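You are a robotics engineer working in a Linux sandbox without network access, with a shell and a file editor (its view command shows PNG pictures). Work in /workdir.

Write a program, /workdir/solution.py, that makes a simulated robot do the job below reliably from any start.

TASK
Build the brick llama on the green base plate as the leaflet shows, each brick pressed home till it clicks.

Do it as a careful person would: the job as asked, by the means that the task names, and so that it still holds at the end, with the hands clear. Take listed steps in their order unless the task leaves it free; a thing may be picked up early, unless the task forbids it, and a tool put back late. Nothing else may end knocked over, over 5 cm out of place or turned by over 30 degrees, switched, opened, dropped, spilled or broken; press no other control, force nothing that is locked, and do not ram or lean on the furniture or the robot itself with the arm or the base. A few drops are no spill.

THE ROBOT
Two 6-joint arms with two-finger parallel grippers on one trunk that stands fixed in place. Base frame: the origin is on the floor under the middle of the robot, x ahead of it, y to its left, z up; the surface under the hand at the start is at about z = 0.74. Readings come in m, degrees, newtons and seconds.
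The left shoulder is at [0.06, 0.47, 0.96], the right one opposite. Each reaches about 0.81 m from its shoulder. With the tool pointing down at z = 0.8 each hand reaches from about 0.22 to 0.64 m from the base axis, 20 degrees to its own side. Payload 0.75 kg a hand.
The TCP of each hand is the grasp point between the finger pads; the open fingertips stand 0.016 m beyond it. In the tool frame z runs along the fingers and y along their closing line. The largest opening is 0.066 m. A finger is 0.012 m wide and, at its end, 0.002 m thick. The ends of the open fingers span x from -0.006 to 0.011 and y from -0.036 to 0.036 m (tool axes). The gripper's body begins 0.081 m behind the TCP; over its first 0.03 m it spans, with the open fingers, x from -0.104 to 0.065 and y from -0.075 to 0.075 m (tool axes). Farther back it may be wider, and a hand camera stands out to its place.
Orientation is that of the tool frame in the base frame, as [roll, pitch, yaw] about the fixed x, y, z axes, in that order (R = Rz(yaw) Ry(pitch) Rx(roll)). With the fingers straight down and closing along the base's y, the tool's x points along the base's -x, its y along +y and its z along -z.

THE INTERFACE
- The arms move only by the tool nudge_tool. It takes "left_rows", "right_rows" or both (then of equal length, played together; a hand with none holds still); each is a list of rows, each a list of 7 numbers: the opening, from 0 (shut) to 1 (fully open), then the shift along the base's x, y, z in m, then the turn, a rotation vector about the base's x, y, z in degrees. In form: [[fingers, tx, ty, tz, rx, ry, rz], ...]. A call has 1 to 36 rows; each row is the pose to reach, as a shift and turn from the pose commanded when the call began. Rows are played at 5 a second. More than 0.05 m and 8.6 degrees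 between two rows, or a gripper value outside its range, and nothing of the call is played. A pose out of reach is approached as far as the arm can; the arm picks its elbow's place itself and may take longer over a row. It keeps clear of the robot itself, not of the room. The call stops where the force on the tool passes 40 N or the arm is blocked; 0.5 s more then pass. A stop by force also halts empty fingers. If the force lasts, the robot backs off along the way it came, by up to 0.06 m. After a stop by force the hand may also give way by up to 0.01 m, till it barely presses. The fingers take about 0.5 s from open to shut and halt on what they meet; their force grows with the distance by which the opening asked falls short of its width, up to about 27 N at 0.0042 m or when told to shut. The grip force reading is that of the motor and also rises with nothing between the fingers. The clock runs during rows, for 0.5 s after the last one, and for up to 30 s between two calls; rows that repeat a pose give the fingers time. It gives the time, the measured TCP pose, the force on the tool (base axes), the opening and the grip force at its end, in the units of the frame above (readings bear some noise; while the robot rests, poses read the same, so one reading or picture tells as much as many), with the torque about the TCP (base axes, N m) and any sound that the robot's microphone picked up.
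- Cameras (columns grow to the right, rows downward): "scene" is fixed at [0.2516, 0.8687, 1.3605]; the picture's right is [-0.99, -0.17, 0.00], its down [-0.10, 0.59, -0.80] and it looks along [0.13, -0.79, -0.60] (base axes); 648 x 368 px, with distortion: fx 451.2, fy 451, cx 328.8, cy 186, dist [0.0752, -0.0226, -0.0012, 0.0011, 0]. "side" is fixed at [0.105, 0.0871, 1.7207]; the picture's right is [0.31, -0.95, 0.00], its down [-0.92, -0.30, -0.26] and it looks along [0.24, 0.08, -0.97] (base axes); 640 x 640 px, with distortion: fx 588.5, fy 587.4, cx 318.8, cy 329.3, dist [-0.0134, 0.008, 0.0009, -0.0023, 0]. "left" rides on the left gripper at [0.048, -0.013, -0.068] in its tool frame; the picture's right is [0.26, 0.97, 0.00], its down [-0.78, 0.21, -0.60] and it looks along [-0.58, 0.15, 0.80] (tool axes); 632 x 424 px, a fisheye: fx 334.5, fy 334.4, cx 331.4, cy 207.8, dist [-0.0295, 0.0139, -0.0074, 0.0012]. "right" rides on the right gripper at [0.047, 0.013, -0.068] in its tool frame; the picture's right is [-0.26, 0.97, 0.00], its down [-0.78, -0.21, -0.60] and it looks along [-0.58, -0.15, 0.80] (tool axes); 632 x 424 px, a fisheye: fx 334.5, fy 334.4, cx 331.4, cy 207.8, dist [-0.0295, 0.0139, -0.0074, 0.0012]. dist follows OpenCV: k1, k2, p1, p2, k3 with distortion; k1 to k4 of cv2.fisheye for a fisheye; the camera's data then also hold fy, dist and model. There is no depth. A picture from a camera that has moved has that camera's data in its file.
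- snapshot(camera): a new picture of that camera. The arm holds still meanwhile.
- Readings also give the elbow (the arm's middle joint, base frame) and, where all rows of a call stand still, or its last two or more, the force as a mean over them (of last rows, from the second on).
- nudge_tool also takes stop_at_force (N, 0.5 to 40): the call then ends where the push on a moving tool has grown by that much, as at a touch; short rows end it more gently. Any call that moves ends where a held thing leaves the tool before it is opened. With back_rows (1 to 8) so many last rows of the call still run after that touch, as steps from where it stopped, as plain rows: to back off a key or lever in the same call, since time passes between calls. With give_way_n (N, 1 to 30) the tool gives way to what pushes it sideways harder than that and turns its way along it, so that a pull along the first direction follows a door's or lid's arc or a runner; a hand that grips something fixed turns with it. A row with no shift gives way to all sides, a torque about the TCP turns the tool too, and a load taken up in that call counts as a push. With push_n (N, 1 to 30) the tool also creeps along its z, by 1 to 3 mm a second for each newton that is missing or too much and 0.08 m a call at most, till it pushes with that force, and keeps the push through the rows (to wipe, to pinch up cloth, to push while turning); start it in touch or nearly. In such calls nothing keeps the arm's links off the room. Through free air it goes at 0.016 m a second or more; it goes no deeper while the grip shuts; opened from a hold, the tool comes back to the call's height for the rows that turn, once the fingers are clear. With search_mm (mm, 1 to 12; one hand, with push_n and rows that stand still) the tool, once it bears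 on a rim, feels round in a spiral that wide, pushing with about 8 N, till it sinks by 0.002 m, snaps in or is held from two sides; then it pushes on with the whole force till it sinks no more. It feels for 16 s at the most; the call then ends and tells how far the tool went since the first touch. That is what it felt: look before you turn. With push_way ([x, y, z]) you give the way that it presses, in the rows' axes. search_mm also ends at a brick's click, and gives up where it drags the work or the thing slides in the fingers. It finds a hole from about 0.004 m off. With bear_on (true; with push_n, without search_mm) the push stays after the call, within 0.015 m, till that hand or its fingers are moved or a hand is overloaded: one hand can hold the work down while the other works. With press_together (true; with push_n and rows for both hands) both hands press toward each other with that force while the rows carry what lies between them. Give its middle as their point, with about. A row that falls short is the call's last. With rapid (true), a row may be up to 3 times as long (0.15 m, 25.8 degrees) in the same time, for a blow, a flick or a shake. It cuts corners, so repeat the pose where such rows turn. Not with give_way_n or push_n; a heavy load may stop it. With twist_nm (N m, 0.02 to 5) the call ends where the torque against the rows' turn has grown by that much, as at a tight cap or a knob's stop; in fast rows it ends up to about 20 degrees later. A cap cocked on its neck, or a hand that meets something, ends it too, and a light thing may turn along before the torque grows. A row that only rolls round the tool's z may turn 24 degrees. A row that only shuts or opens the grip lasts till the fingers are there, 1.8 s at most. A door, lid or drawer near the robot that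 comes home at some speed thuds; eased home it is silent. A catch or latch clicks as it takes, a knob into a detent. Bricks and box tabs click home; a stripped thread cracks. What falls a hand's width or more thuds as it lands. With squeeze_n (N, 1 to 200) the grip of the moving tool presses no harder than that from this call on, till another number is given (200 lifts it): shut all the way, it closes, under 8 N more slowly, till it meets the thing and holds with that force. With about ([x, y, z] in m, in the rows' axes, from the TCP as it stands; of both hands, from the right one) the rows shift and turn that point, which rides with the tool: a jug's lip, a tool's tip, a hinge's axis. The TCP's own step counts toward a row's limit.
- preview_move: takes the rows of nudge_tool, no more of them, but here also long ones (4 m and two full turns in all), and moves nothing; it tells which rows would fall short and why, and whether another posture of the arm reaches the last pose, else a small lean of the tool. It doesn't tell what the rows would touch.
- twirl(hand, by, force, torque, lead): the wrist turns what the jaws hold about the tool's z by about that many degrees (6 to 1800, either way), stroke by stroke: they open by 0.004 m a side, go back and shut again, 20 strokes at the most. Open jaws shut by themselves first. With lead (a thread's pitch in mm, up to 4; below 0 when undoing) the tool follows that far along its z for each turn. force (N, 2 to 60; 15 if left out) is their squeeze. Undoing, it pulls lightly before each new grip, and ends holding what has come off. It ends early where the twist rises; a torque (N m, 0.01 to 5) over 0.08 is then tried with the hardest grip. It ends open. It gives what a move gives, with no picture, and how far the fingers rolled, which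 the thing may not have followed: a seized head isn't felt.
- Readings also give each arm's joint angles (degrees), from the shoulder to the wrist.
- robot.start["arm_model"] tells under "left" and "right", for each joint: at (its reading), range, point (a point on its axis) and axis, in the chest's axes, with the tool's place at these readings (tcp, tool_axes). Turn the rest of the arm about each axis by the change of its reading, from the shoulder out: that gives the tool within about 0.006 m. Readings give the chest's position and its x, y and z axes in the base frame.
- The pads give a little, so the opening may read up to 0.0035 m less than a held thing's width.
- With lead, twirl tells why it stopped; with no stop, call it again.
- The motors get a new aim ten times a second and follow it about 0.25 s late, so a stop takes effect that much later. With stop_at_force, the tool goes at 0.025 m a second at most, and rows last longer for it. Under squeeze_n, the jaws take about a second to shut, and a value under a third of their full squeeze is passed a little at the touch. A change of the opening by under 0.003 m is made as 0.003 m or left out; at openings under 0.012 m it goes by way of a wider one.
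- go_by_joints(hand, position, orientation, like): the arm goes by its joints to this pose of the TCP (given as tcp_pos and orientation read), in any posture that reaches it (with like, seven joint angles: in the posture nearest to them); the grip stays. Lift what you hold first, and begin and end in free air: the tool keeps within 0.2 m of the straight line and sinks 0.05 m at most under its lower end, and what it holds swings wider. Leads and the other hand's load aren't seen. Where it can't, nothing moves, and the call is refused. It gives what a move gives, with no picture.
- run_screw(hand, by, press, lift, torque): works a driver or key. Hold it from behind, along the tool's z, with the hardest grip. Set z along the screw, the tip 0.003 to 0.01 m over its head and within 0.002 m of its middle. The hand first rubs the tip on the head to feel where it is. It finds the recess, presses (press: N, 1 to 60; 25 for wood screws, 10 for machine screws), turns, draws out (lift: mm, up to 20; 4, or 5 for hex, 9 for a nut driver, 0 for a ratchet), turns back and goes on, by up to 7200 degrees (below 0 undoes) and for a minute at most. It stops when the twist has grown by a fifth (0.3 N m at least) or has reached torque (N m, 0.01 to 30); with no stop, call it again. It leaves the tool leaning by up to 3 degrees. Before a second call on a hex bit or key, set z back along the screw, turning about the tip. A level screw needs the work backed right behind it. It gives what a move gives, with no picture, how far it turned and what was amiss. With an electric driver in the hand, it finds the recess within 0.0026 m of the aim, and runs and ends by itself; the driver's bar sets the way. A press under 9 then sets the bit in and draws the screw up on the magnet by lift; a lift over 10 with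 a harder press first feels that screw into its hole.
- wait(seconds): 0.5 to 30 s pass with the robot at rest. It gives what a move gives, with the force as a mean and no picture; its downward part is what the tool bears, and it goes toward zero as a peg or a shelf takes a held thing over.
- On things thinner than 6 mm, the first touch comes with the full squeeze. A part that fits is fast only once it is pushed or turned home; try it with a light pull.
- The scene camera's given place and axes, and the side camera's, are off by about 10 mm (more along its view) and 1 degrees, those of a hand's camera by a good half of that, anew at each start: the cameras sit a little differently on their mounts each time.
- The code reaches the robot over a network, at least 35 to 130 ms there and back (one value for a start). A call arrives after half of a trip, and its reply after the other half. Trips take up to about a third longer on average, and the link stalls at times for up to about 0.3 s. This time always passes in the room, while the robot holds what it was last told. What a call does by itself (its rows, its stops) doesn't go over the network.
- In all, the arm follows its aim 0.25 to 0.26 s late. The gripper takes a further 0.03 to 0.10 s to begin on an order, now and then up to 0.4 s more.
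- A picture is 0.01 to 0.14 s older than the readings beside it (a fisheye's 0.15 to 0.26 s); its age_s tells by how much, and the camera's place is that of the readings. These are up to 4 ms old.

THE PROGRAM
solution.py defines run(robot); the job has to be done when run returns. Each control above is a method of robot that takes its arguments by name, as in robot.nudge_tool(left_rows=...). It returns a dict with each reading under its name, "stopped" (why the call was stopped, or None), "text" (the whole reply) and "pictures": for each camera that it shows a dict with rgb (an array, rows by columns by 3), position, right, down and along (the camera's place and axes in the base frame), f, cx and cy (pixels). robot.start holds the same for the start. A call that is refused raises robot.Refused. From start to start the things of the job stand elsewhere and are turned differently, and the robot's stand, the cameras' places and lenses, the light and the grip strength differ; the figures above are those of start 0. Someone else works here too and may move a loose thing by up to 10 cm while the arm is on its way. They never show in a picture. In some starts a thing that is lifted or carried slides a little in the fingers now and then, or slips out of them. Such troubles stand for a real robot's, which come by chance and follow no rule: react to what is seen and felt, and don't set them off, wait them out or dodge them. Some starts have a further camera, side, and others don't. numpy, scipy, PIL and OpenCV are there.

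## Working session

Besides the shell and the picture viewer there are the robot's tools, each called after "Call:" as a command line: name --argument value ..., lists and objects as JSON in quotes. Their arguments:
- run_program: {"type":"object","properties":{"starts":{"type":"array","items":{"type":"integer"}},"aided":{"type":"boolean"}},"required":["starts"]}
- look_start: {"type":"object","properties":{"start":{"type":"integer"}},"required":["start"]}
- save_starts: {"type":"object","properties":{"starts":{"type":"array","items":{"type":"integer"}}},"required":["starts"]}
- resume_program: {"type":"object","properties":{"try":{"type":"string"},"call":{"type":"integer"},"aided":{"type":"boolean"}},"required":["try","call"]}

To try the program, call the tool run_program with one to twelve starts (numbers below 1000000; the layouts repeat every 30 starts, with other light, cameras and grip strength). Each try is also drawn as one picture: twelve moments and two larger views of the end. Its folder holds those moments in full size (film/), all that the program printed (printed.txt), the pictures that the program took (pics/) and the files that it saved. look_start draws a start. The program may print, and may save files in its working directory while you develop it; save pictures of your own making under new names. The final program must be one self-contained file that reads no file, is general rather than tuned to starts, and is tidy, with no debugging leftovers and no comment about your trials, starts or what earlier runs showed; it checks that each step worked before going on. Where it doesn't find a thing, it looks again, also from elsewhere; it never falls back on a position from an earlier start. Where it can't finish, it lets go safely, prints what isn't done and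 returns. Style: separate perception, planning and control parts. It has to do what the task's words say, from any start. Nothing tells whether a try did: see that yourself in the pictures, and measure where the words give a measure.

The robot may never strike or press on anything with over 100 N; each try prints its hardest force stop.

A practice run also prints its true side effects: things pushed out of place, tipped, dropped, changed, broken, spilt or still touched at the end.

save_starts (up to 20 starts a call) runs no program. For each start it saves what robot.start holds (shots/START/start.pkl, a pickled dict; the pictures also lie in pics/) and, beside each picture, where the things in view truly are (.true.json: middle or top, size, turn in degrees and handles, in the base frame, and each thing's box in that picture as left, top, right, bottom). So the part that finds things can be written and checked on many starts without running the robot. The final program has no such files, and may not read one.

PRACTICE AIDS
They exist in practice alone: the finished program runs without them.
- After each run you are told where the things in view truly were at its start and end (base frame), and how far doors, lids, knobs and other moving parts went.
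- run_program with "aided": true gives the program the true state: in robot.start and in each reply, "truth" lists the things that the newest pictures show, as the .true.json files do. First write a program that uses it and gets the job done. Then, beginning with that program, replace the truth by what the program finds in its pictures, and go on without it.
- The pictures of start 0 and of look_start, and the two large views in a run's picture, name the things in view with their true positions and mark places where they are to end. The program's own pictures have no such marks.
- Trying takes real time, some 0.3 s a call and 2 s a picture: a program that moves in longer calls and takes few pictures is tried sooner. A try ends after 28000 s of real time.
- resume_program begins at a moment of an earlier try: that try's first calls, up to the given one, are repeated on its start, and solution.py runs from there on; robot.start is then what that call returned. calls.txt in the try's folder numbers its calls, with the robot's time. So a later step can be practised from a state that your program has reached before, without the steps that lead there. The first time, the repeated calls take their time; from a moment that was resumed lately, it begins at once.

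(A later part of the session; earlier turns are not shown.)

```bash
cd /workdir && cat src/i_build.py
```

```text
# Spots on the table from which each hand's camera surveys it, with the heading of the hand in degrees.
SURVEY = {"right": [(0.36, -0.14, -30), (0.52, -0.14, -30), (0.44, -0.10, 30), (0.32, -0.02, 0)],
          "left": [(0.32, 0.08, 0), (0.37, 0.12, -30), (0.52, 0.18, -30), (0.48, 0.20, 30), (0.32, 0.30, 0),
                   (0.36, 0.38, 30)]}
PARKING = {"left": pose((0.30, 0.47, 1.0), tool_axes(0, 0)), "right": pose((0.30, -0.47, 1.0), tool_axes(0, 0))}
MOST_MOVES = 120
SWEEPS_IN_VAIN = 6


@dataclass(eq=False)
class Load:
    """The brick between the fingers: its kind, its pose in the tool frame, its grasp, and all that rides with it."""

    kind: Kind
    place: np.ndarray
    grasp: Grasp
    parts: list

    @property
    def width(self):
        return self.grasp.width

    def hides(self, picture, tool):
        """A picture from that tool pose with the brick counted as in the way."""
        return picture.behind([hull_planes(apply(tool @ self.place, self.kind.shape.box))])

    def points(self):
        return np.concatenate([apply(self.place @ place, box_skin(shape.box[[0, -1]].T, 17 * MM))
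                               for shape, place in self.parts])


class Builder:
    """Carries out the planner's moves, checking each by sight and feel."""

    def __init__(self, robot):
        self.ear = Ear()
        self.arms = {side: Arm(robot, side, self.ear) for side in SURVEY}
        self.scene = Scene()
        self.planner = Planner(self.scene, {side: arm.kinematics for side, arm in self.arms.items()})
        self.arm = None
        self.load = None
        self.trouble_spot = None
        self.surveyed = False
        self.sweeps = 0
        self.unfound = []

    # ----- Getting about -----

    def travel(self, goal):
        arm, load = self.arm, self.load
        room = Room(self.scene, model=load is None or len(load.parts) == 1)
        gap = load.width if load else max(arm.gap, arm.opening)
        arm.follow(room.route(arm.kinematics, arm.tool, goal, gap, load and load.points()))

    def park(self, side):
        self.arm = self.arms[side]
        if norm((self.arm.tool - PARKING[side])[:3, 3]) > 0.03:
            self.travel(PARKING[side])

    def use(self, side):
        """Makes one arm the working one, with the other out of its way."""
        if self.arm is not self.arms[side]:
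            self.park("left" if side == "right" else "right")
            self.arm = self.arms[side]

    # ----- Looking -----

    def viewpoint(self, side, spot, heading):
        """A clear pose within reach from which the camera looks down on a spot, or None."""
        arm, room = self.arms[side], Room(self.scene)
        past_load = 0.55 * np.sign(arm.nominal[1, 3]) * bool(self.load)
        for distance, turn, lean in grid([0.22, 0.29], np.array([0, -25, 25, -50, 50]) * DEG, np.arange(-15, 31, 5) * DEG):
            sight = arm.nominal[:3, 3] + arm.nominal[:3, :3] @ unit(np.array([past_load, -0.28, 1])) * distance
            axes = tool_axes(heading + turn, lean)
            tool = pose(spot - axes @ sight, axes)
            if arm.kinematics.reaches(tool, 15 * MM) and room.clearance(arm.kinematics, tool, FULL_GAP) > 25 * MM:
                return tool
        return None

    def look(self):
        """A picture of the working hand's camera, with the held brick counted as in the way."""
        picture = self.arm.look()
        return self.load.hides(picture, self.arm.tool) if self.load else picture

    def look_at(self, spot, heading):
        """A picture of a spot from above, by the working hand if it can get there; None if no hand can."""
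        for side in sorted(self.arms, key=lambda side: side != self.arm.side)[:1 if self.load else 2]:
            tool = self.viewpoint(side, spot, heading)
            if tool is not None:
                self.use(side)
                self.arm.opening = 0 if self.load else FULL_GAP
                self.travel(tool)
                return self.look()
        return None

    def survey_with(self, side):
        """Takes one hand's survey pictures, finds its camera's mount from the fingers in them, and calibrates it."""
        self.use(side)
        arm, taken = self.arm, []
        for number, (x, y, heading) in enumerate(SURVEY[side]):
            tool = self.viewpoint(side, np.array([x, y, BOARD_Z]), heading * DEG)
            if tool is not None:
                arm.opening = FULL_GAP * (0.8 if number % 2 else 1)
                self.travel(raised(tool, 8 * MM))
                arm.land(tool, 8 * MM * UP)
                taken.append((arm.snapshot(), arm.angles, arm.gap))
        arm.eye.mount = fit_mount([(data, gap) for data, _, gap in taken], arm.nominal)[0]
        shots = [Shot(arm.eye, angles, arm.picture(data, angles, gap)) for data, angles, gap in taken]
        for shot in shots:
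            shot.things = find_things(shot.picture, KINDS + [PLATE], shot.picture.eye[:3, 3] + [0.07, 0, 0], 0.22)
        calibrate(shots)
        return shots

    def survey(self):
        """Calibrates both arms and their cameras, and maps the table."""
        scene = self.scene
        scene.heights[:] = BOARD_Z + 0.04
        shots = [shot for side in SURVEY for shot in self.survey_with(side)]
        self.misfit = calibrate(shots)
        scene.map_table([shot.picture for shot in shots])
        plates = [(thing, shot) for shot in shots for thing in shot.things if thing.kind == PLATE and scene.plausible(thing)]
        plates.sort(key=lambda entry: -entry[0].evidence)
        if plates:
            scene.locate_plate([shot.picture for _, shot in plates[:3]], [plates[0][0].place])
        for shot in shots:
            picture = scene.masked(shot.picture)
            scene.learn(picture, [refined(picture, fitted(picture, t.kind, t.place)) for t in shot.things if t.kind != PLATE])
        self.surveyed = True
        return shots

    def sweep(self, done):
        """Looks the table over, from the spot of the last trouble outward and each time from elsewhere, till done."""
        scene, self.sweeps = self.scene, self.sweeps + 1
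        spots = list(grid([0.32, 0.49], [-0.15, 0.02, 0.19, 0.36], [BOARD_Z]))
        if self.trouble_spot is not None:
            first = np.r_[self.trouble_spot[:2], BOARD_Z]
            spots = [first, first] + sorted(spots, key=lambda spot: norm(spot - first))
        for number, spot in enumerate(spots):
            picture = self.look_at(spot, (0, 40, -40)[(number + self.sweeps - 1) % 3] * DEG)
            if picture is not None:
                if scene.plate is None or not scene.plate_seen:
                    scene.search_plate(picture)
                scene.look_over(picture, spot, 0.17, scene.missing())
            if done():
                return

    def search(self):
        """Looks for the plate and for bricks that are not known, unless that has just been in vain."""
        scene = self.scene
        missing = scene.missing()
        if not scene.plate_seen or set(missing) - set(self.unfound) or scene.to_do[0].kind not in [t.kind for t in scene.loose]:
            self.sweep(lambda: scene.plate_seen and not scene.missing())
            self.unfound = scene.missing()
        if not scene.plate_seen:
            raise Mishap("the plate is not to be seen")

    def find_plate(self, picture):
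        """Finds the plate about where it was, or gives it up as moved."""
        if not self.scene.locate_plate([picture], [self.scene.plate]):
            self.scene.plate_seen = False
            self.scene.search_plate(picture)
            raise Mishap("the plate is not where it was")

    # ----- Taking and laying down -----

    def seize(self, place, grasp, room):
        """Brings the open fingers along their length round a brick at that place, and shuts them."""
        arm, tool = self.arm, place @ grasp.approach
        arm.opening = room.opening(arm.kinematics, [tool, backed(tool, 15 * MM)], grasp.span) or grasp.span + 7 * MM
        for _ in range(3):
            arm.land(tool, -12 * MM * tool[:3, 2])
            error = difference(tool, arm.tool)[:3]
            if error[2] < -5 * MM or norm(error) < 2.5 * MM:
                break
        if norm(error) > 5 * MM:
            raise Mishap("the fingers do not get round the brick")
        arm.grip(0, rows=5)

    def pick(self, move):
        """Takes hold of the loose brick; tells whether it was still where the move takes it to be."""
        arm, scene, kind = self.arm, self.scene, move.brick.kind
        arm.opening = min(move.grasp.span + 20 * MM, FULL_GAP)
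        self.travel(backed(move.approach, PICK_HOVER))
        picture = arm.look()
        seen = scene.look_over(picture, move.place[:3, 3], 0.06 + kind.shape.half[0], [] if move.brick.upright else [kind])
        for brick in seen:
            place = kind.shape.turned_like(brick.place, move.place)
            if brick.kind == kind and near(move.place, place, 8 * MM, 10 * DEG):
                break
        else:
            scene.loose = [thing for thing in scene.loose if thing is not move.brick] + [t for t in seen if t not in scene.loose]
            scene.look_over(picture, move.place[:3, 3], 0.16)
            return False
        scene.loose = [thing for thing in scene.loose if not thing.overlaps(brick)]
        self.seize(place, move.grasp, Room(scene))
        self.load = Load(kind, move.grasp.held(arm.tool, place), move.grasp, [(kind.shape, np.eye(4))])
        self.check_grip()
        if not (move.step and near(move.place, move.goal, ON_SEAT, 10 * DEG)):
            arm.straight(raised(arm.tool, PLACE_HOVER))
        return True

    def holds(self):
        return self.load.width - 5 * MM < self.arm.gap < self.load.grasp.span + 3 * MM

    def check_grip(self):
        if not self.holds():
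            raise Mishap(f"the {self.load.kind} is not in the fingers")

    def see_load(self):
        """Takes a picture, finds the held brick in it, and gives the picture with that brick in the way."""
        arm, load = self.arm, self.load
        self.check_grip()
        picture = arm.look()
        fit = fit_held(picture, load.kind, arm.tool, arm.tool @ load.place)
        if fit.quality() > 0.25:
            load.place = inv(arm.tool) @ fit.place
        return load.hides(picture, arm.tool)

    def holding(self, place):
        """The tool pose that puts the held brick at that place."""
        return place @ inv(self.load.place)

    def loosen(self, room):
        arm, width = self.arm, self.load.width
        arm.grip(room.opening(arm.kinematics, [arm.tool], width) or width + 7 * MM)

    def release(self, room):
        """Lets go and lifts the hand; a finger that lies under the brick is first drawn out."""
        self.loosen(room)
        self.load = None
        if abs(self.arm.tool[2, 1]) > 0.5:
            self.arm.straight(backed(self.arm.tool, 30 * MM))
        self.arm.straight(raised(self.arm.tool, PLACE_HOVER))

    def put_down(self, goal):
        """Lays the held brick on the board; where it has slipped too far to come level, it is let go askew."""
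        arm, scene, load = self.arm, self.scene, self.load
        self.travel(raised(self.holding(goal), PLACE_HOVER))
        scene.look_over(self.see_load(), goal[:3, 3], 0.08)
        if any(thing.gap_to(apply(goal, load.kind.shape.filling)).min() < 12 * MM for thing in scene.loose):
            raise Mishap("something lies where the brick was to go")
        tool = self.holding(goal)
        if not self.planner.can_place(arm.side, Room(scene), tool, load.width):
            tool = goal @ load.grasp.tool
        lowest = apply(tool @ load.place, load.kind.shape.solid)[:, 2].min()
        arm.land(raised(tool, BOARD_Z + 0.5 * MM - lowest), 10 * MM * UP, touching=True)
        self.release(Room(scene))
        self.trouble_spot = goal[:3, 3]
        if tilt_of(goal) < 1 * DEG:
            scene.loose.append(Thing(load.kind, goal, evidence=60, view=0.6))

    def lay_aside(self):
        """Lays the held brick on the nearest free spot."""
        arm, load = self.arm, self.load
        shape = load.kind.shape
        rest = np.eye(4) if tilt_of(arm.tool @ load.place) < 35 * DEG else shape.resting((arm.tool @ load.place)[:3, :3])
        for goal in self.planner.free_goals(arm.side, load.grasp, shape, rest, arm.tool[:3, 3], Room(self.scene)):
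            return self.put_down(goal)
        raise Mishap("there is no free spot for the brick")

    def lower_load(self):
        """Lowers the load where it is, as far as there is room, and lets it go."""
        arm, scene, load = self.arm, self.scene, self.load
        room, tool, points = Room(scene, model=len(load.parts) == 1), arm.tool, load.points()
        while room.clearance(arm.kinematics, tool, arm.gap, points) > 1 * MM:
            tool = raised(tool, -1 * MM)
        with suppress(Mishap):
            arm.straight(tool)
        if len(load.parts) > 1:
            scene.plate = arm.tool @ load.place @ load.parts[0][1]
        self.release(room)

    def carry_plate(self, move):
        arm, scene, step = self.arm, self.scene, move.step
        arm.opening = min(move.grasp.span + 20 * MM, FULL_GAP)
        self.travel(backed(move.approach, PICK_HOVER))
        self.find_plate(arm.look())
        others = [other for other in scene.built if other is not step]
        self.seize(scene.plate @ step.place, move.grasp, Room(scene, built=others))
        parts = [(shape, inv(step.place) @ place) for shape, place in model_parts(scene.built)]
        self.load = Load(step.kind, move.grasp.held(arm.tool, scene.plate @ step.place), move.grasp, parts)
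        scene.plate_seen = False
        self.check_grip()
        arm.straight(raised(arm.tool, PLACE_HOVER))
        self.travel(raised(self.holding(move.goal), PLACE_HOVER))
        self.see_load()
        arm.land(self.holding(move.goal), 10 * MM * UP, touching=True)
        scene.plate = move.goal @ inv(step.place)
        self.make_fast(step)
        self.release(Room(scene, built=others))
        self.find_plate(arm.look())

    # ----- Building -----

    def view_seat(self, seat):
        """Holds the brick over its seat, but so far aside that the camera sees the llama, and finds the llama."""
        arm, load, scene = self.arm, self.load, self.scene
        if near(arm.tool @ load.place, seat, PLACE_HOVER / 2, 30 * DEG):
            arm.straight(raised(arm.tool, PLACE_HOVER))
        room, outline = Room(scene), model_outline(scene.built)
        hover = self.holding(raised(seat, PLACE_HOVER))

        def sight(tool):
            seen = load.hides(arm.foresee(tool), tool).visible(outline, scene.plate)
            return (seen.kinds == EDGE).sum() + 0.2 * len(seen.points) - norm((tool - hover)[:3, 3]) / MM

        shifts = grid([0, -0.025, -0.05], [0, -0.035, 0.035], [0]) @ rot((0, 0, yaw_of(hover))).T
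        tools = [tool for tool in (shifted(hover, shift) for shift in shifts) if arm.kinematics.reaches(tool, 2 * MM)
                 and room.clearance(arm.kinematics, tool, load.width, load.points()) > 10 * MM]
        self.travel(max(tools, key=sight, default=hover))
        self.find_plate(self.see_load())

    def misalignment(self, step):
        """Looks at the held brick and the llama; gives how far the brick is beside its seat, and how far above it."""
        picture = self.see_load()
        if not self.scene.track_plate(picture):
            self.find_plate(picture)
        feet = step.kind.shape.studs * [1, 1, 0]
        errors = apply(inv(self.scene.plate @ step.place) @ self.arm.tool @ self.load.place, feet) - feet
        return norm(errors[:, :2]).max(), errors[:, 2].mean()

    def all_fast(self, step):
        """Whether the step's brick and all before it have clicked, and none has popped open since."""
        return self.ear.fast >= len({*self.scene.built, step})

    def press_home(self, step):
        """Presses the held brick down, harder while it is on the studs but silent; tells whether it has sunk."""
        arm, plate = self.arm, self.scene.plate
        point = apply(plate @ step.place, (step.held_at * PITCH, 0, 0))
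        for tries, force in enumerate(np.arange(8 + 2.6 * step.studs, 36, 5)):
            slant = step.slant * DEG * (1.5 if self.ear.fast < len(self.scene.built) else 1)
            arm.press(force * plate[:3, :3] @ rot((0, slant, 0)) @ -UP, point)
            aside, height = self.misalignment(step)
            sunk = height < 1.5 * MM and aside < 2 * MM
            astray = height > 3 * MM and (aside > 0.45 * MM or tries > 0 and step.studs < 8)
            if (height < 2 * MM and self.all_fast(step)) or astray or arm.force[2] > 29:
                break
        arm.relax()
        return sunk or self.all_fast(step)

    def make_fast(self, step):
        """Presses till all joints have clicked and stay shut when the fingers open; tells whether the brick is on."""
        for _ in range(3):
            if (step not in self.scene.built or not self.all_fast(step)) and not self.press_home(step):
                return False
            self.loosen(Room(self.scene, built=[other for other in self.scene.built if other is not step]))
            if self.all_fast(step):
                return True
            self.arm.grip(0, rows=5)
        return self.ear.clicks > 0

    def seated(self, step, height):
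        """The tool pose that holds the brick that high over its seat."""
        kinematics, tool = self.arm.kinematics, self.holding(self.scene.plate @ step.place)
        if (Room(self.scene).clearance(kinematics, tool, self.load.width + 4 * MM) < 0.3 * MM
                or not all(kinematics.reaches(raised(tool, h), 2 * MM) for h in (0, PLACE_HOVER))):
            raise Mishap(f"the {step.kind} cannot be brought to its seat as it is held")
        return raised(tool, height)

    def set_on(self, step):
        """Sets the held brick on its studs, again and again till it sits true, and presses it home."""
        arm, scene = self.arm, self.scene
        beside = [other for other in scene.built if other.layer == step.layer and abs(other.middle - step.middle) < 2.6]
        away = sum(np.sign(step.middle - other.middle) for other in beside) * 1.5 * MM * scene.plate[:3, 0]
        if near(arm.tool @ self.load.place, scene.plate @ step.place, 2 * ON_SEAT, 20 * DEG):
            aside, height = self.misalignment(step)
            if (aside < 1.5 * MM or height < 2.5 * MM) and self.make_fast(step):
                return
        bias = np.zeros(3)
        for attempt in range(15):
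            if attempt % 5 == 0:
                self.view_seat(scene.plate @ step.place)
                arm.straight(shifted(self.seated(step, 30 * MM), 2 * away))
                arm.land(shifted(self.seated(step, 9 * MM), 1.5 * away), 9 * MM * UP + away)
                self.misalignment(step)
            goal = self.seated(step, 2.5 * MM)
            arm.land(shifted(goal, -bias), 9 * MM * UP + away, touching=True)
            bias += 0.4 * (arm.tool - goal)[:3, 3] * [1, 1, 0]
            aside, height = self.misalignment(step)
            if height > STUD_HEIGHT + 0.7 * MM:
                bias += 0.5 * MM * UP
            if (aside < 1 * MM or height < 2.5 * MM) and self.make_fast(step):
                return
        raise Mishap(f"the {step.kind} does not click")

    def attach(self, step):
        """Adds the held brick to the llama."""
        scene, ear = self.scene, self.ear
        self.trouble_spot = (scene.plate @ step.place)[:3, 3]
        ear.clicks, ear.fast = 0, min(ear.fast, len(scene.built))
        try:
            self.set_on(step)
        except Mishap:
            if not self.all_fast(step):
                raise
        room = Room(scene)
        scene.built.append(step)
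        self.release(room)

    def carry_out(self, move):
        self.use(move.side)
        self.trouble_spot = move.place[:3, 3]
        if move.brick is None:
            self.carry_plate(move)
        elif self.pick(move):
            self.attach(move.step) if move.step else self.put_down(move.goal)

    def recover(self):
        """Gets the working hand free and empty after a mishap."""
        arm, scene = self.arm, self.scene
        if self.load and not self.holds():
            self.trouble_spot, self.load = arm.tool[:3, 3], None
        if self.load is None:
            arm.grip(max(arm.opening, arm.gap + 6 * MM))
        if Room(scene).clearance(arm.kinematics, arm.tool, arm.gap, self.load and self.load.points()) < 25 * MM:
            arm.straight(raised(arm.tool, PLACE_HOVER))
        if self.load and len(self.load.parts) > 1:
            self.lower_load()
        elif self.load:
            if not scene.plate_seen:
                self.sweep(lambda: scene.plate_seen)
            self.lay_aside()

    def inspect(self):
        """Looks at the finished llama from two sides, and takes steps back whose bricks are not on it."""
        scene = self.scene
        pictures = [self.look_at(raised(scene.plate, 0.07)[:3, 3], heading * DEG) for heading in (-40, 40)]
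        absent = [set(scene.absent(picture)) for picture in pictures if picture is not None]
        while absent and all(scene.built[-1] in steps for steps in absent):
            print(f"The {scene.built.pop().kind} is not on the llama.")
            self.ear.fast = len(scene.built)

    def build(self):
        troubled, move, patience = False, None, SWEEPS_IN_VAIN
        for _ in range(MOST_MOVES):
            try:
                if troubled:
                    self.recover()
                troubled, move = False, None
                if not self.surveyed:
                    self.survey()
                if not self.scene.to_do:
                    self.inspect()
                if not self.scene.to_do:
                    return
                self.search()
                move = self.planner.next_move()
                if move is None:
                    self.sweep(lambda: False)
                else:
                    self.carry_out(move)
                    patience = self.sweeps + SWEEPS_IN_VAIN
            except Mishap as mishap:
                print(f"Mishap: {mishap}.")
                if move and not troubled:
                    self.planner.failures.append((move.side, move.approach))
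                troubled = True
            if self.sweeps >= patience:
                return

    def withdraw(self):
        """Lays down what may still be held and takes both hands away from the work."""
        for way_to_let_go in (self.recover, self.lower_load):
            with suppress(Mishap):
                if self.load:
                    way_to_let_go()
        for side in 2 * sorted(self.arms, key=lambda side: side != self.arm.side):
            with suppress(Mishap):
                self.park(side)


def run(robot):
    builder = Builder(robot)
    builder.build()
    builder.withdraw()
    left = builder.scene.to_do
    print("Not built: " + ", ".join(str(step.kind) for step in left) if left else "The llama is built.")
```

```bash
cd /workdir && cat src/h_arm.py src/f_scene.py
```

```text
# =============================================================================
# Control
# =============================================================================

class Mishap(Exception):
    """Something did not go as planned; the scene has to be looked at again."""


class Ear:
    """Counts the clicks that the robot hears, and by them and the pops how many of the bricks are fast."""

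    def __init__(self):
        self.clicks = self.fast = 0

    def listen(self, reply):
        heard = " ".join(re.findall("heard: (.*)", reply["text"]))
        self.clicks += heard.count("click")
        self.fast += heard.count("click") - heard.count("pop")


def sag(angles):
    """How far the arm's weight pulls each joint beyond its motor's aim."""
    upper, fore = np.cos(angles[1]), np.cos(angles[1] + angles[2])
    return np.array([0, 0.96 * upper + 0.87 * fore, 0.3 * fore, 0, 0, 0]) * DEG


def slop(angles):
    """How far friction keeps each joint behind while it turns."""
    return np.array([0.12, 0.32, 0.34, 0.14, 0.12, 0.16]) * DEG + sag(angles) * [0, 0.58, 0, 0, 0, 0]


class Arm:
    """One arm with its camera. It moves to true poses in spite of its joints' sag, slop and offsets."""

    STILL = np.array([0.02, 0.03, 0.03, 0.08, 0.05, 0.1]) * DEG
    RUN_IN = np.array([0.5, 0.7, 0.7, 1.0, 1.0, 1.0]) * DEG
    DEAD_ZONE = np.array([0, 0.8, 0.2, 0, 0, 0]) * DEG
    STIFFNESS = np.array([5.3, 4.3, 9.0, 2.0, 2.0, 2.0]) / DEG

    def __init__(self, robot, side, ear):
        self.robot, self.side, self.ear = robot, side, ear
        self.kinematics = Kinematics(robot.start, side)
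        self.read(robot.start)
        self.nominal = inv(self.kinematics.tool(self.angles)) @ camera_pose(robot.start["pictures"][side])
        self.eye = Eye(self.kinematics, self.nominal)
        self.aim = self.angles - 0.75 * sag(self.angles)
        self.landings = 0
        self.opening = FULL_GAP

    def read(self, reply):
        turn = Rotation.from_euler("xyz", reply[f"{self.side}_orientation"], degrees=True).as_matrix()
        self.angles = self.kinematics.angles(pose(reply[f"{self.side}_tcp_pos"], turn))
        self.gap = reply[f"{self.side}_finger_gap"]
        self.force = np.array(reply[f"{self.side}_ft_force"])
        self.reply = reply

    def call(self, control, **arguments):
        reply = control(**arguments)
        self.ear.listen(reply)
        return reply

    @property
    def tool(self):
        return self.eye.tool(self.angles)

    def snapshot(self):
        return self.call(self.robot.snapshot, camera=self.side)["pictures"][self.side]

    def picture(self, data, angles, gap):
        tool = self.eye.tool(angles)
        return Picture(data, self.eye.camera(angles), [solid @ inv(tool) for solid in finger_solids(gap)])

    def look(self):
        return self.picture(self.snapshot(), self.angles, self.gap)

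    def foresee(self, tool):
        """A stand-in for a picture from that tool pose, which tells what would be in sight."""
        return self.picture(self.robot.start["pictures"][self.side], self.kinematics.angles(tool) - self.eye.offsets, self.gap)

    def play(self, aims):
        """Sends the motors' aims through these joint angles."""
        before = previous = self.kinematics.tool(self.aim)
        poses = []
        for a, b in zip([self.aim, *aims], aims):
            goal = self.kinematics.tool(b)
            count = strides(previous, goal, 0.045, 8 * DEG)
            poses += [self.kinematics.tool(a + (b - a) * (k + 1) / count) for k in range(count)]
            previous = goal
        for first in range(0, len(poses), 36):
            batch = poses[first:first + 36]
            self.send([[self.opening / FULL_GAP, *(p - before)[:3, 3], *rotvec(p[:3, :3] @ before[:3, :3].T) / DEG]
                       for p in batch], batch[-1])
            before = batch[-1]
        self.aim = aims[-1]

    def send(self, rows, goal):
        """Plays rows that end at the goal. If the arm stops or falls short, its aim is taken from its readings."""
        try:
            self.read(self.call(self.robot.nudge_tool, **{f"{self.side}_rows": rows}))
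        except self.robot.Refused as refusal:
            trouble = str(refusal)
        else:
            trouble = self.reply["stopped"]
            if "out of reach" in self.reply["text"]:
                self.landings = 0
                if strides(goal, self.kinematics.tool(self.angles - sag(self.angles)), 15 * MM, 3 * DEG) > 1:
                    trouble = trouble or "the pose is out of reach"
        if trouble:
            self.aim, self.landings = self.angles - 0.5 * sag(self.angles), 0
            raise Mishap(f"the {self.side} arm did not get there: {trouble}")

    def lead(self, path):
        """Motor aims for a path of true joint angles: each joint is led by its slop, taken up before it turns."""
        aims, here = [], self.angles
        side = np.clip((self.aim + sag(here) - here) / slop(here), -1, 1)
        for goal in np.array(path) - self.eye.offsets:
            moves = abs(goal - here) > self.STILL
            new_side = np.where(moves, np.sign(goal - here), side)
            if (abs(new_side - side) > 1)[1:3].any():
                aims.append(here - sag(here) + new_side * slop(here))
            here, side = np.where(moves, goal, here), new_side
            aims.append(here - sag(here) + side * slop(here))
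        return aims

    def follow(self, path, ease=(0.45, 0.15, 0, 0)):
        """Moves through true joint angles, slowing toward the last."""
        before = path[-2] if len(path) > 1 else self.angles + self.eye.offsets
        self.play(self.lead([*path[:-1], *(path[-1] + share * (before - path[-1]) for share in ease)]))

    def straight(self, goal, stride=0.015):
        self.follow(self.kinematics.line(self.tool, goal, stride))

    def land(self, goal, origin, touching=False):
        """Comes to the goal from the shift origin, with a slight turn that keeps every joint sliding to the end.

        In free air, what is left to go then tells where the motors truly aim.
        """
        angles = self.kinematics.angles(goal)
        turns = grid(*[np.array([-1.2, -0.7, -0.35, 0.35, 0.7, 1.2]) * DEG] * 3)
        runs = np.c_[np.tile(-origin, (len(turns), 1)), turns] @ np.linalg.inv(self.kinematics.jacobian(angles)).T
        unfit = (np.log(abs(runs) / self.RUN_IN + 1e-9) ** 2).sum(1) + 100 * (runs[:, 1] < 0)
        run = runs[unfit.argmin()]
        path = self.kinematics.line(self.tool, self.kinematics.tool(angles - run), 0.012)
        self.follow([*path, path[-1], angles], (1, 0.9, 0.7, 0.45, 0.2, 0, 0))
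        if not touching:
            self.landings += 1
            gain = max(1 / self.landings, 0.4)
            self.aim = self.aim + gain * np.clip(self.angles + self.eye.offsets - angles, -gain * 2 * DEG, gain * 2 * DEG)

    def grip(self, opening, rows=3):
        self.opening = min(opening, FULL_GAP)
        self.play([self.aim] * rows)

    def press(self, force, point, rows=5):
        """Winds each joint up by just what makes the tool bear with that force on that point."""
        wrench = np.r_[force, np.cross(point - self.tool[:3, 3], force)]
        torques = wrench @ self.kinematics.jacobian(self.angles + self.eye.offsets)
        aim = self.angles - sag(self.angles) + torques / self.STIFFNESS + self.DEAD_ZONE * np.sign(torques)
        with suppress(Mishap):
            self.play([*np.linspace(self.aim, aim, rows + 1)[1:], aim, aim])

    def relax(self):
        """Takes all the wind-up out of the joints, without moving them."""
        aim = self.angles - sag(self.angles)
        self.play([*np.linspace(self.aim, aim, 3)[1:], aim])


CLOTH_Z = 0.784
BULKY_Z = 0.820


def board_planes(points):
    """Upright planes round points that are given by x and y."""
    return np.insert(hull_planes(points), 2, 0, axis=1)


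class Scene:
    """What is known of the table: the loose bricks, the plate with what is built on it, the board, the leaflet."""

    CELL = 4 * MM

    def __init__(self):
        self.loose = []
        self.built = []
        self.plate = None
        self.plate_seen = False
        self.board = board_planes(grid(*AREA.T))
        self.leaflet_x = 0.62
        self.heights = np.full((1, 1), BULKY_Z)

    @property
    def to_do(self):
        return LLAMA[len(self.built):]

    def missing(self):
        """The kinds of brick of which fewer are known than are still needed."""
        return list(Counter(step.kind for step in self.to_do) - Counter(thing.kind for thing in self.loose))

    def model(self, built=None):
        """The plate and the bricks on it, as shapes with their poses."""
        parts = [] if self.plate is None else model_parts(self.built if built is None else built)
        return [(shape, self.plate @ place) for shape, place in parts]

    def on_board(self, points, margin):
        return outside(points * [1, 1, 0], self.board) < -margin

    def height_under(self, points):
        """How high the things beside the board may stand under these points."""
        cells = np.clip(((points[:, :2] - AREA[0]) / self.CELL).astype(int), 0, np.array(self.heights.shape) - 1)
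        return self.heights[tuple(cells.T)]

    def map_table(self, pictures):
        """Finds the blue board, the leaflet's foot where the board passes out of sight, and bulky bystanders."""
        xs, ys = (np.arange(low, high + 0.05, self.CELL) for low, high in AREA.T)
        cells = grid(xs, ys, [BOARD_Z])
        seen, blue, bulky, cloth = np.zeros((4, len(cells)), bool)
        for picture in pictures:
            rgb = sample(picture.image, picture.project(cells))
            clear = picture.shows(cells) & (norm(cells - picture.eye[:3, 3]) < 0.45)
            blue |= clear & (norm(hue_of(rgb) - picture.cast) < 0.14)
            colours = picture.colours(rgb)
            bulky |= clear & np.isin(colours, ("board", "yellow", "green"))
            cloth |= clear & (colours == "teal")
            seen |= clear

        def blobs(mask, size):
            return cv2.morphologyEx(mask.reshape(len(xs), -1).astype(np.uint8), cv2.MORPH_OPEN, np.ones((size, size)))

        count, labels = cv2.connectedComponents(blobs(blue, 3), connectivity=4)
        if count < 2:
            return
        board = labels == 1 + np.bincount(labels.ravel())[1:].argmax()
        columns = board[:, board.sum(0) > 0.5 * board.sum(0).max()]
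        self.leaflet_x = xs[-1] - np.median(columns[::-1].argmax(0)) * self.CELL
        front = cells[board.ravel() & (cells[:, 0] < self.leaflet_x), :2]
        self.board = board_planes(front)
        beside = ~self.on_board(cells, -20 * MM) & (cells[:, 0] < self.leaflet_x)
        high = cv2.dilate(blobs(bulky & beside, 8), np.ones((9, 9)))
        low = cv2.dilate(blobs((cloth | ~seen) & beside, 6), np.ones((19, 19))) & beside.reshape(high.shape)
        self.heights = np.select([high > 0, low > 0], [BULKY_Z, CLOTH_Z], BOARD_Z)

    def gap_to_model(self, thing):
        """How far the inside of a brick is from the plate and the llama; negative where they would overlap."""
        filling = apply(thing.place, thing.kind.shape.filling)
        return min((outside(apply(inv(place), filling), shape.planes).min() for shape, place in self.model()), default=1)

    def lies_on_model(self, thing):
        return thing.middle[2] > BOARD_Z + 10 * MM + PLATE_HEIGHT / 2 and self.gap_to_model(thing) < 10 * MM

    def plausible(self, thing):
        return (thing.quality > 0.4 and thing.evidence > 18 and thing.view > 0.12 and thing.middle[2] > TABLE_Z
                and AREA[0, 0] < thing.middle[0] < self.leaflet_x and self.gap_to_model(thing) > -1 * MM)

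    def masked(self, picture):
        """The picture with the plate and the bricks on it counted as in the way."""
        return picture.behind(shape.planes @ inv(place) for shape, place in self.model())

    def learn(self, picture, found):
        """Takes in and gives back the bricks of a picture; drops known ones that it plainly shows to be gone."""
        for old in list(self.loose):
            filling = apply(old.place, old.kind.shape.filling)
            others = [t.planes for t in self.loose if not t.overlaps(old)]
            if picture.shows(filling).mean() > 0.5 and norm(old.middle - picture.eye[:3, 3]) < 0.3:
                again = refined(picture, fitted(picture, old.kind, old.place))
                found = found + [again]
                if again.quality < 0.4 and again.view > 0.4:
                    found += find_things(picture, [old.kind], old.middle, 0.03 + old.kind.shape.half[0])
                if again.quality < 0.2 and again.view > 0.4 and picture.behind(others).shows(filling).mean() > 0.7:
                    self.loose.remove(old)
        new = apart(filter(self.plausible, found), lambda thing: thing.evidence)
        self.loose = apart(new + self.loose, lambda t: t.evidence * t.view * (1 if t in new else 0.7))
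        return new

    def look_over(self, picture, centre, radius, fallen=()):
        """Learns the bricks in a square of the table; the kinds under fallen may lie on a side or on the llama."""
        kinds = list({step.kind: None for step in self.to_do})
        found = find_things(self.masked(picture), kinds, centre, radius, fallen)
        if fallen and self.plate_seen and norm(self.plate[:2, 3] - centre[:2]) < radius + 0.05:
            found += self.strays(picture, fallen)
        return self.learn(self.masked(picture), found)

    def strays(self, picture, kinds):
        """Bricks of these kinds that have come down on the plate or on the llama."""
        model, found = fit_model(picture, self.built, self.plate), []
        for layer in range(self.built[-1].layer + 2 if self.built else 1):
            floor = self.plate[2, 3] + PLATE_HEIGHT + STUD_HEIGHT + layer * BRICK_HEIGHT
            found += find_things(self.masked(picture), kinds, self.plate[:3, 3], 0.11, kinds, floor)
        return [thing for thing in found if self.lies_on_model(thing) and not covers(picture, thing, model)]

    def locate_plate(self, pictures, guesses):
        """Finds the plate near one of the guesses; tells whether it did."""
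        fit = find_model(pictures, self.built, guesses)
        if fit.quality() > 0.4 and fit.evidence() > 30:
            self.plate, self.plate_seen = fit.place, True
            return True
        return False

    def track_plate(self, picture):
        """Follows the plate in a close picture; tells whether it is still there. A mere glimpse counts for little."""
        outline = model_outline(self.built)
        glimpse = len(picture.visible(outline, self.plate).points) < 100
        if glimpse:
            fit = fit_outline([(picture, outline)], self.plate, spread(0.7, 0.5, 0.2, 0.4), (3, 2, 2))
        else:
            fit = fit_model(picture, self.built, self.plate)
        if fit.quality() > 0.35:
            self.plate = fit.place
        return glimpse or fit.quality() > 0.35

    def search_plate(self, picture):
        """Looks for the plate all over a picture; tells whether it was found."""
        overhead = Overhead(picture, np.maximum(picture.eye[:2, 3] - 0.25, AREA[0]),
                            np.minimum(picture.eye[:2, 3] + 0.25, AREA[1]), BOARD_Z)
        green = overhead.clear & (picture.colours(overhead.image) == PLATE.colour)
        green[int((self.leaflet_x - overhead.low[0]) / MM):] = False
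        if green.sum() < 1500:
            return False
        middle = overhead.low + np.median(np.argwhere(green), 0) * MM
        matches = overhead.search(PLATE.shape, middle, 60 * MM)[:2]
        return self.locate_plate([picture], [place @ turn for _, place in matches for turn in PLATE.shape.alike()])

    def absent(self, picture):
        """The steps whose bricks a picture of the llama ought to show and does not."""
        fit = find_model([picture], self.built, [self.plate])
        parts = [fit.seen.owners == number + 1 for number in range(len(self.built))]
        return [step for step, part in zip(self.built, parts) if part.sum() > 30 and fit.quality(part) < 0.2]
```

```bash
cd /workdir && cat src/d_detect.py
```

```text
AREA = np.array([[0.20, -0.42], [0.72, 0.58]])


class Overhead:
    """A picture redrawn from straight above, one pixel to the mm, for matching outlines against its edges."""

    WAYS = 16

    def __init__(self, picture, low, high, floor):
        self.picture, self.low, self.floor = picture, low, floor
        self.z = floor + BRICK_HEIGHT
        xs, ys = (np.arange(a, b, 0.5 * MM) for a, b in zip(low, high))
        points = grid(xs, ys, [self.z]).reshape(len(xs), len(ys), 3)
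        self.image = cv2.pyrDown(sample(picture.image, picture.project(points)))
        rough = points[::8, ::8]
        clear = picture.shows(rough.reshape(-1, 3), 2 * MM).reshape(rough.shape[:2])
        self.clear = cv2.resize(clear.astype(np.float32), self.image.shape[1::-1]) > 0.99
        level = cv2.blur(self.image.mean(2), (7, 7))[..., None] + 20
        dx, dy = (cv2.Sobel(self.image, cv2.CV_32F, *order) / (6 * level) for order in ((0, 1), (1, 0)))
        xx, yy, xy = (dx * dx).mean(2), (dy * dy).mean(2), (dx * dy).mean(2)
        self.size = np.sqrt(xx + yy)
        self.way = 0.5 * np.arctan2(2 * xy, xx - yy)
        self.way += np.pi * (np.cos(self.way) * dx.mean(2) + np.sin(self.way) * dy.mean(2) < 0)
        self.weight = clearness(self.size) * (self.size / (cv2.dilate(self.size, np.ones((3, 3))) + 1e-6)) ** 2
        self.responses = self.edge_responses()

    def edge_responses(self):
        """For each direction, where an edge brightens toward it, and then where one runs across it at all."""
        signed = [cv2.dilate(self.weight * np.maximum(np.cos(self.way - angle), 0) ** 6, np.ones((3, 3)))
                  for angle in (np.arange(self.WAYS) * 2 * np.pi / self.WAYS).astype(np.float32)]
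        either = np.maximum(signed, np.roll(signed, self.WAYS // 2, 0))
        return np.concatenate([signed, either]).astype(np.float32) * self.clear - np.float32(CHANCE) * self.clear

    def spots(self):
        """Places with edges in more than one direction, the strongest first."""
        weight = self.weight * self.clear
        total, cos, sin = (cv2.GaussianBlur(weight * part, (0, 0), 9)
                           for part in (1, np.cos(2 * self.way), np.sin(2 * self.way)))
        busy = total - np.hypot(cos, sin)
        peaks = np.argwhere((busy == cv2.dilate(busy, np.ones((21, 21)))) & (busy > 0.03))
        return self.low + peaks[np.argsort(-busy[tuple(peaks.T)])] * MM

    def flatten(self, points):
        eye = self.picture.eye[:3, 3]
        rays = points - eye
        return (eye[:2] + rays[:, :2] * ((self.z - eye[2]) / rays[:, 2:]) - self.low) / MM

    def match(self, shape, place, radius):
        """The best level shift of a brick from a place, by up to the radius, and its score."""
        seen = facing(shape.sketch, apply(inv(place), self.picture.eye[:3, 3])).moved(place)
        pixels = self.flatten(seen.points)
        along, out = (self.flatten(seen.points + 1e-4 * v) - pixels for v in (seen.tangents, seen.outward))
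        normals = along[:, ::-1] * [-1, 1]
        flip = ((normals * out).sum(1) < 0) ^ (seen.kinds == RIM)
        ways = np.round((np.arctan2(normals[:, 1], normals[:, 0]) / np.pi + flip) * self.WAYS / 2).astype(int)
        maps = ways % self.WAYS + self.WAYS * ~np.isin(seen.kinds, (HOLE, RIM))
        steps = np.arange(-int(radius / MM), int(radius / MM) + 1, 2)
        rows, columns = (np.clip(np.round(pixels[:, k, None]).astype(int) + steps, 0, self.clear.shape[k] - 1)
                         for k in (0, 1))
        values = self.responses[maps[:, None, None], rows[:, :, None], columns[:, None, :]]
        scores = np.tensordot(EDGE_TRUST[seen.kinds], values, 1)
        best = np.unravel_index(np.argmax(scores), scores.shape)
        return scores[best], shifted(place, np.r_[steps[list(best)] * MM, 0])

    def search(self, shape, spot, radius, rest=np.eye(4)):
        """The poses of a shape near a spot with their scores, the best first."""
        stride = min(10 * DEG, 2.5 * MM / norm(shape.half))
        span = 2 * np.pi / (shape.turns if abs(rest[2, 2]) > 0.99 else 1)
        yaws = np.linspace(0, span, int(span / stride), endpoint=False)
        matches = [self.match(shape, flat_pose(*spot, self.floor, yaw) @ rest, radius) for yaw in yaws]
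        return sorted(matches, key=lambda match: -match[0])

    def colours_near(self, spot):
        row, column = ((spot - self.low) / MM).astype(int)
        window = np.s_[max(row - 14, 0):row + 15, max(column - 14, 0):column + 15]
        names, counts = np.unique(self.picture.colours(self.image[window][self.clear[window]]), return_counts=True)
        return set(names[counts > 50])


@dataclass(eq=False)
class Thing:
    """A brick or the plate as a picture showed it; view is 1 where it was seen whole, near and from above."""

    kind: Kind
    place: np.ndarray
    quality: float = 1.0
    evidence: float = 0.0
    view: float = 1.0

    @property
    def middle(self):
        return apply(self.place, self.kind.shape.middle)

    @property
    def upright(self):
        return tilt_of(self.place) < 35 * DEG

    @property
    def planes(self):
        return self.kind.shape.planes @ inv(self.place)

    def gap_to(self, points):
        return outside(points, self.planes)

    def overlaps(self, other):
        if norm(self.middle - other.middle) > norm(self.kind.shape.half) + norm(other.kind.shape.half):
            return False
        level = shifted(other.place, (self.middle - other.middle) * UP)
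        return (self.gap_to(apply(level, other.kind.shape.filling)) < 0).mean() > 0.08


def judged(picture, kind, fit):
    """A fit as a thing, weighed by how well its edges and its colour agree with the picture."""
    shape = kind.shape
    filling = apply(fit.place, shape.filling)
    clear = picture.shows(filling)
    purity = (picture.colours_at(filling[clear]) == kind.colour).sum() / max(clear.sum(), 1)
    trust = EDGE_TRUST[fit.seen.kinds]
    evidence = fit.evidence() - trust.sum() * max(0.9 - purity, 0)
    sight = picture.eye[:3, 3] - fit.place[:3, 3]
    view = clear.mean() ** 2 * min(0.15 / norm(sight), 1) * min(unit(sight)[2] / 0.75, 1)
    return Thing(kind, fit.place, fit.quality() * np.interp(purity, [0, 0.9], [0.4, 1]), evidence, view)


def stands_out(picture, thing):
    """Whether what lies round a brick in the picture is mostly of another colour."""
    eye = picture.eye[:3, 3]
    around = apply(thing.place, box_skin(thing.kind.shape.box[[0, -1]].T + [-5 * MM, 5 * MM], 6 * MM))
    around = around[~hidden(2 * around - eye, eye, thing.planes, 2 * MM) & picture.shows(around)]
    return (picture.colours_at(around) != thing.kind.colour).sum() > 0.7 * len(around)


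def covers(picture, thing, fit):
    """Whether a brick, if it were there, would hide edges of a fit that the picture plainly shows."""
    return fit.quality(hidden(apply(fit.place, fit.seen.points), picture.eye[:3, 3], thing.planes)) > 0.35


def fitted(picture, kind, place):
    """A roughly placed thing, fitted to the picture."""
    first = np.clip(3 * MM * picture.focal[0] / norm(place[:3, 3] - picture.eye[:3, 3]), 4, 10)
    turn = np.kron(np.eye(2), place[:3, :3])
    fit = fit_outline([(picture, kind.shape.outline)], place, turn.T @ spread(3, 5, 5, 5) @ turn,
                      (first, 0.65 * first, 3, 2, 2))
    return judged(picture, kind, fit)


def refined(picture, thing):
    """A brick that fits only in part may stand tilted, as on the board's edge: the best fit of that sort."""
    if thing.kind == PLATE or not thing.upright or not 0.2 < thing.quality < 0.66:
        return thing
    shape, options = thing.kind.shape, []
    top = shape.studs.mean(0)
    sight = apply(thing.place, top) - picture.eye[:3, 3]
    for tilt in [0 * UP] + [13 * DEG * rot((0, 0, angle))[0] for angle in np.arange(8) * np.pi / 4]:
        place = pose(apply(thing.place, top), (0, 0, yaw_of(thing.place))) @ pose(turn=tilt) @ pose(-top)
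        drop = TABLE_Z - apply(place, shape.corners)[:, 2].min()
        options.append(fitted(picture, thing.kind, shifted(place, sight * drop / sight[2])))
    best = fitted(picture, thing.kind, max(options, key=lambda option: option.evidence).place)
    return best if best.evidence > thing.evidence + 5 else thing


def find_things(picture, kinds, centre, radius, fallen=(), floor=BOARD_Z):
    """The things of these kinds in a square of the table; the kinds under fallen may also lie on a side."""
    low, high = np.maximum(centre[:2] - radius, AREA[0]), np.minimum(centre[:2] + radius, AREA[1])
    if min(high - low) < 0.04:
        return []
    overhead = Overhead(picture, low, high, floor)
    upright = [(kind, np.eye(4)) for kind in kinds]
    lying = [(kind, rest) for kind in fallen for rest in kind.shape.fallen()]
    found = []
    for attitudes in (upright, lying):
        for spot in overhead.spots()[:40]:
            if any(t.quality > 0.55 and t.gap_to(np.r_[spot, t.middle[2]]) < 8 * MM for t in found):
                continue
            colours = overhead.colours_near(spot)
            guesses = [(*overhead.search(kind.shape, spot, norm(kind.shape.half) + 4 * MM, rest)[0], kind)
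                       for kind, rest in attitudes if kind.colour in colours]
            guesses.sort(key=lambda guess: -guess[0])
            fits = [fitted(picture, kind, place) for score, place, kind in guesses[:5]
                    if score > max(0.4 * guesses[0][0], 0)]
            fits = [t for t in fits if t.upright or floor > BOARD_Z or stands_out(picture, t)]
            fits.sort(key=lambda thing: -thing.evidence)
            found += [refined(picture, thing) for thing in fits[:2]]
    return apart([thing for thing in found if thing.evidence > 3], lambda thing: thing.evidence)


def apart(things, merit):
    """Of things that would fill the same room, the one with the most merit."""
    kept = []
    for thing in sorted(things, key=merit, reverse=True):
        if not any(other.overlaps(thing) or thing.overlaps(other) for other in kept):
            kept.append(thing)
    return kept


def fit_held(picture, kind, tool, expected):
    """A brick between the pads, where it may have slid along them or turned about their closing line."""
    pads = tool @ pose(FINGERTIP - [0, 0, 5 * MM])
    slides = grid(np.arange(-8, 9, 2) * MM, np.array([-1, 0, 1]) * MM, np.arange(-6, 9, 2) * MM,
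                  [0], np.arange(-20, 21, 4) * DEG, [0])
    guesses = pads @ np.array([pose(slide[:3], slide[3:]) for slide in slides]) @ inv(pads) @ expected
    sizes = np.r_[3 * MM, 0.7 * MM, 3 * MM, 1 * DEG, 5 * DEG, (5 if kind.form == "round" else 1) * DEG]
    turn = np.kron(np.eye(2), tool[:3, :3].T @ expected[:3, :3])
    return fit_among(picture, kind.shape.outline, expected, guesses, turn.T @ np.diag(sizes ** -2.0) @ turn)


def fit_model(picture, built, expected):
    """The plate with the bricks on it, standing within a few mm of where it is expected."""
    steps = np.arange(-4.5, 5, 1.5) * MM
    guesses = expected @ flat_poses(grid(steps, steps, [0], np.array([-2, 0, 2]) * DEG))
    return fit_among(picture, model_outline(built), expected, guesses, spread(3, 1.5, 0.5, 2))


def find_model(pictures, built, guesses):
    """The fit of the plate and its bricks that the pictures bear out best, up to some studs from a guess."""
    views = [(picture, model_outline(built)) for picture in pictures]

    def fit_at(place):
        return fit_outline(views, place, spread(2, 1.5, 0.5, 1.5), (4, 2, 2))

    best = max((fit_at(fit_model(pictures[0], built, guess).place) for guess in guesses), key=Fit.evidence)
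    for _ in range(4):
        beside = [fit_at(best.place @ pose((x * PITCH, y * PITCH, 0))) for x, y in ((1, 0), (-1, 0), (0, 1), (0, -1))]
        better = max(beside, key=Fit.evidence)
        if better.evidence() < best.evidence() + 12:
            break
        best = better
    return best
```

```bash
cd /workdir && cat runs/040_start82/notes.txt | cut -c1-220 | tail -90
```

```text
  #5 0.1 0.0 3.7 -1.0 -0.5 -0.0 q63 pl 
    press 18 [ 1.5 -0.6 14.6] gap 0.0304
  #6 0.1 -0.0 0.7 -1.0 -0.4 0.0 q62 pl 
    press 23 [ 1.8 -1.4 21.1] gap 0.0304
  #7 0.1 -0.0 0.6 -0.8 0.1 0.1 q61 pl 
    press 28 [-3.   2.6 25. ] gap 0.0304
  #8 0.0 -0.1 0.2 -0.4 0.2 0.1 q62 pl 
    press 33 [ 2.3 -2.5 31.7] gap 0.0304
  #9 0.0 -0.1 0.3 -0.4 0.2 0.2 q61 pl 
    press 18 [-0.6  0.2 18.2] gap 0.0304
  #10 0.0 -0.1 0.3 -0.2 0.4 0.1 q62 pl 
    press 23 [ 3.  -2.5 25.2] gap 0.0304
  #11 0.0 -0.1 0.3 -0.3 0.3 0.1 q62 pl 
    press 28 [-2.8  5.5 25.2] gap 0.0304
  #12 0.0 -0.1 0.2 -0.3 0.2 0.1 q62 pl 
    press 33 [ 2.7 -3.3 33.3] gap 0.0304
  #13 0.0 -0.1 0.2 -0.3 0.3 0.1 q62 pl 
    press 18 [ 0.   0.1 16.5] gap 0.0304
  #14 0.0 -0.1 0.3 -0.4 0.3 0.1 q63 pl 
    press 23 [ 2.  -2.1 24.3] gap 0.0304
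  #15 0.0 -0.1 0.2 -0.4 0.2 0.2 q62 pl 
    press 28 [-3.8  3.7 24.4] gap 0.0304
  #16 0.0 -0.1 0.2 -0.4 0.1 0.2 q63 pl 
    press 33 [ 2.8 -3.6 32.5] gap 0.0304
  #17 0.0 -0.1 0.2 -0.5 0.2 0.1 q63 pl 
Mishap: the plate is not where it was.
sweep c87 missing ['brown 2x2'] False
  look #19 [437.  74.] missing ['brown 2x2'] False
  look #20 [437.  74.] missing ['brown 2x2', 'red 2x2'] False
  look #21 [490.  20.] missing ['brown 2x2', 'red 2x2'] False
  look #22 [490. 190.] missing ['brown 2x2', 'red 2x2', 'yellow round'] False
  look #23 [320.  20.] missing ['brown 2x2', 'red 2x2', 'pink 2x2'] False
  look #24 [320. 190.] missing ['brown 2x2', 'red 2x2', 'pink 2x2', 'brown 1x2'] False
  look #25 [ 490. -150.] missing ['brown 2x2', 'white slope', 'pink 2x2', 'brown 1x2'] False
  look #26 [ 320. -150.] missing ['brown 2x2', 'white slope', 'pink 2x2', 'brown 1x2'] False
  look #27 [490. 360.] missing ['brown 2x2', 'white 2x2', 'white slope', 'pink 2x2', 'beige 2x3', 'brown 1x2'] False
  look #28 [320. 360.] missing ['brown 2x2', 'white 2x2', 'pink 2x2', 'beige 2x3', 'brown 1x2'] False
    t323 land ['stopped in row 12 (left hand): the force on the tool passed its limit at 40 N (the readings are from after the stop); the commanded pose is now the measured one']
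Mishap: the left arm did not get there: stopped in row 12 (left hand): the force on the tool passed its limit at 40 N (the readings are from after the stop); the commanded pose is now the measured one.
sweep c110 missing ['brown 2x2', 'white 2x2', 'beige 2x3', 'brown 1x2'] False
  look #30 [437.  74.] missing ['brown 2x2', 'white 2x2', 'beige 2x3', 'brown 1x2'] False
  look #31 [437.  74.] missing ['brown 2x2', 'white 2x2', 'beige 2x3', 'brown 1x2'] False
  look #32 [490.  20.] missing ['brown 2x2', 'white 2x2', 'yellow round', 'beige 2x3', 'brown 1x2'] False
  look #33 [490. 190.] missing ['brown 2x2', 'white 2x2', 'yellow round', 'beige 2x3', 'brown 1x2'] False
  look #34 [320.  20.] missing ['brown 2x2', 'white 2x2', 'white 2x6', 'yellow round', 'beige 2x3', 'brown 1x2'] False
  look #35 [320. 190.] missing ['brown 2x2', 'yellow round', 'beige 2x3', 'brown 1x2'] False
  look #36 [ 490. -150.] missing ['brown 2x2', 'yellow round', 'beige 2x3', 'brown 1x2'] False
  look #37 [ 320. -150.] missing ['brown 2x2', 'yellow round', 'brown 1x2'] False
  look #38 [490. 360.] missing ['brown 2x2', 'white 2x6', 'yellow round', 'brown 1x2'] False
  look #39 [320. 360.] missing ['brown 2x2', 'yellow round', 'brown 1x2'] False
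    held #40 q0.66 moved -1.2 -0.0 3.8 -0.7 2.2 -0.2
    t423 land ['stopped in row 12 (left hand): the force on the tool passed its limit at 50 N (the readings are from after the stop); the commanded pose is now the measured one']
Mishap: the left arm did not get there: stopped in row 12 (left hand): the force on the tool passed its limit at 50 N (the readings are from after the stop); the commanded pose is now the measured one.
sweep c133 missing ['brown 2x2', 'yellow round', 'brown 1x2'] False
  look #41 [437.  74.] missing ['brown 2x2', 'yellow round', 'brown 1x2'] False
  look #42 [437.  74.] missing ['brown 2x2', 'yellow round', 'brown 1x2'] False
  look #43 [490.  20.] missing ['brown 2x2', 'red 2x2', 'yellow round', 'brown 1x2'] False
  look #44 [490. 190.] missing ['brown 2x2', 'red 2x2', 'yellow round', 'brown 1x2'] False
  look #45 [320.  20.] missing ['brown 2x2', 'red 2x2', 'white slope', 'yellow round', 'brown 1x2'] False
  look #46 [320. 190.] missing ['brown 2x2', 'red 2x2', 'white slope', 'yellow round', 'brown 1x2'] False
  look #47 [ 490. -150.] missing ['brown 2x2', 'red 2x2', 'white slope', 'yellow round', 'brown 1x2'] False
  look #48 [ 320. -150.] missing ['brown 2x2', 'red 2x2', 'white slope', 'yellow round', 'brown 1x2'] False
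  look #49 [490. 360.] missing ['brown 2x2', 'red 2x2', 'white slope', 'yellow round', 'brown 1x2'] False
  look #50 [320. 360.] missing ['brown 2x2', 'red 2x2', 'yellow round', 'brown 1x2'] False
    t502 land ['heard: pop, click']
sweep c158 missing ['brown 2x2', 'white 2x2', 'red 2x2', 'yellow round', 'brown 1x2'] False
  look #52 [305. 165.] missing ['brown 2x2', 'white 2x2', 'red 2x2', 'yellow round', 'brown 1x2'] False
  look #53 [305. 165.] missing ['brown 2x2', 'white 2x2', 'red 2x2', 'yellow round'] False
  look #54 [320. 190.] missing ['brown 2x2', 'white 2x2', 'red 2x2', 'yellow round'] False
  look #55 [320.  20.] missing ['brown 2x2', 'white 2x2', 'red 2x2', 'yellow round'] False
  look #56 [490. 190.] missing ['brown 2x2', 'white 2x2', 'red 2x2', 'yellow round'] False
  look #57 [320. 360.] missing ['white 2x2', 'red 2x2'] False
  look #58 [490.  20.] missing ['white 2x2', 'red 2x2'] False
  look #59 [490. 360.] missing ['white 2x2', 'red 2x2'] False
  look #60 [ 320. -150.] missing ['white 2x2', 'red 2x2'] False
  look #61 [ 490. -150.] missing ['white 2x2', 'red 2x2'] False
Mishap: the plate is not to be seen.
sweep c180 missing ['white 2x2', 'red 2x2'] False
  look #62 [305. 165.] missing ['white 2x2', 'red 2x2'] False
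  look #63 [305. 165.] missing ['white 2x2', 'red 2x2'] False
  look #64 [320. 190.] missing ['white 2x2', 'red 2x2'] False
  look #65 [320.  20.] missing ['red 2x2'] False
  look #66 [490. 190.] missing ['white 2x2', 'red 2x2'] False
  look #67 [320. 360.] missing ['white 2x2', 'red 2x2'] False
  look #68 [490.  20.] missing ['white 2x2', 'red 2x2'] False
  look #69 [490. 360.] missing ['white 2x2', 'red 2x2'] False
  look #70 [ 320. -150.] missing ['white 2x2', 'red 2x2'] False
  look #71 [ 490. -150.] missing ['white 2x2', 'red 2x2'] False
Mishap: the plate is not to be seen.
DONE 0
```

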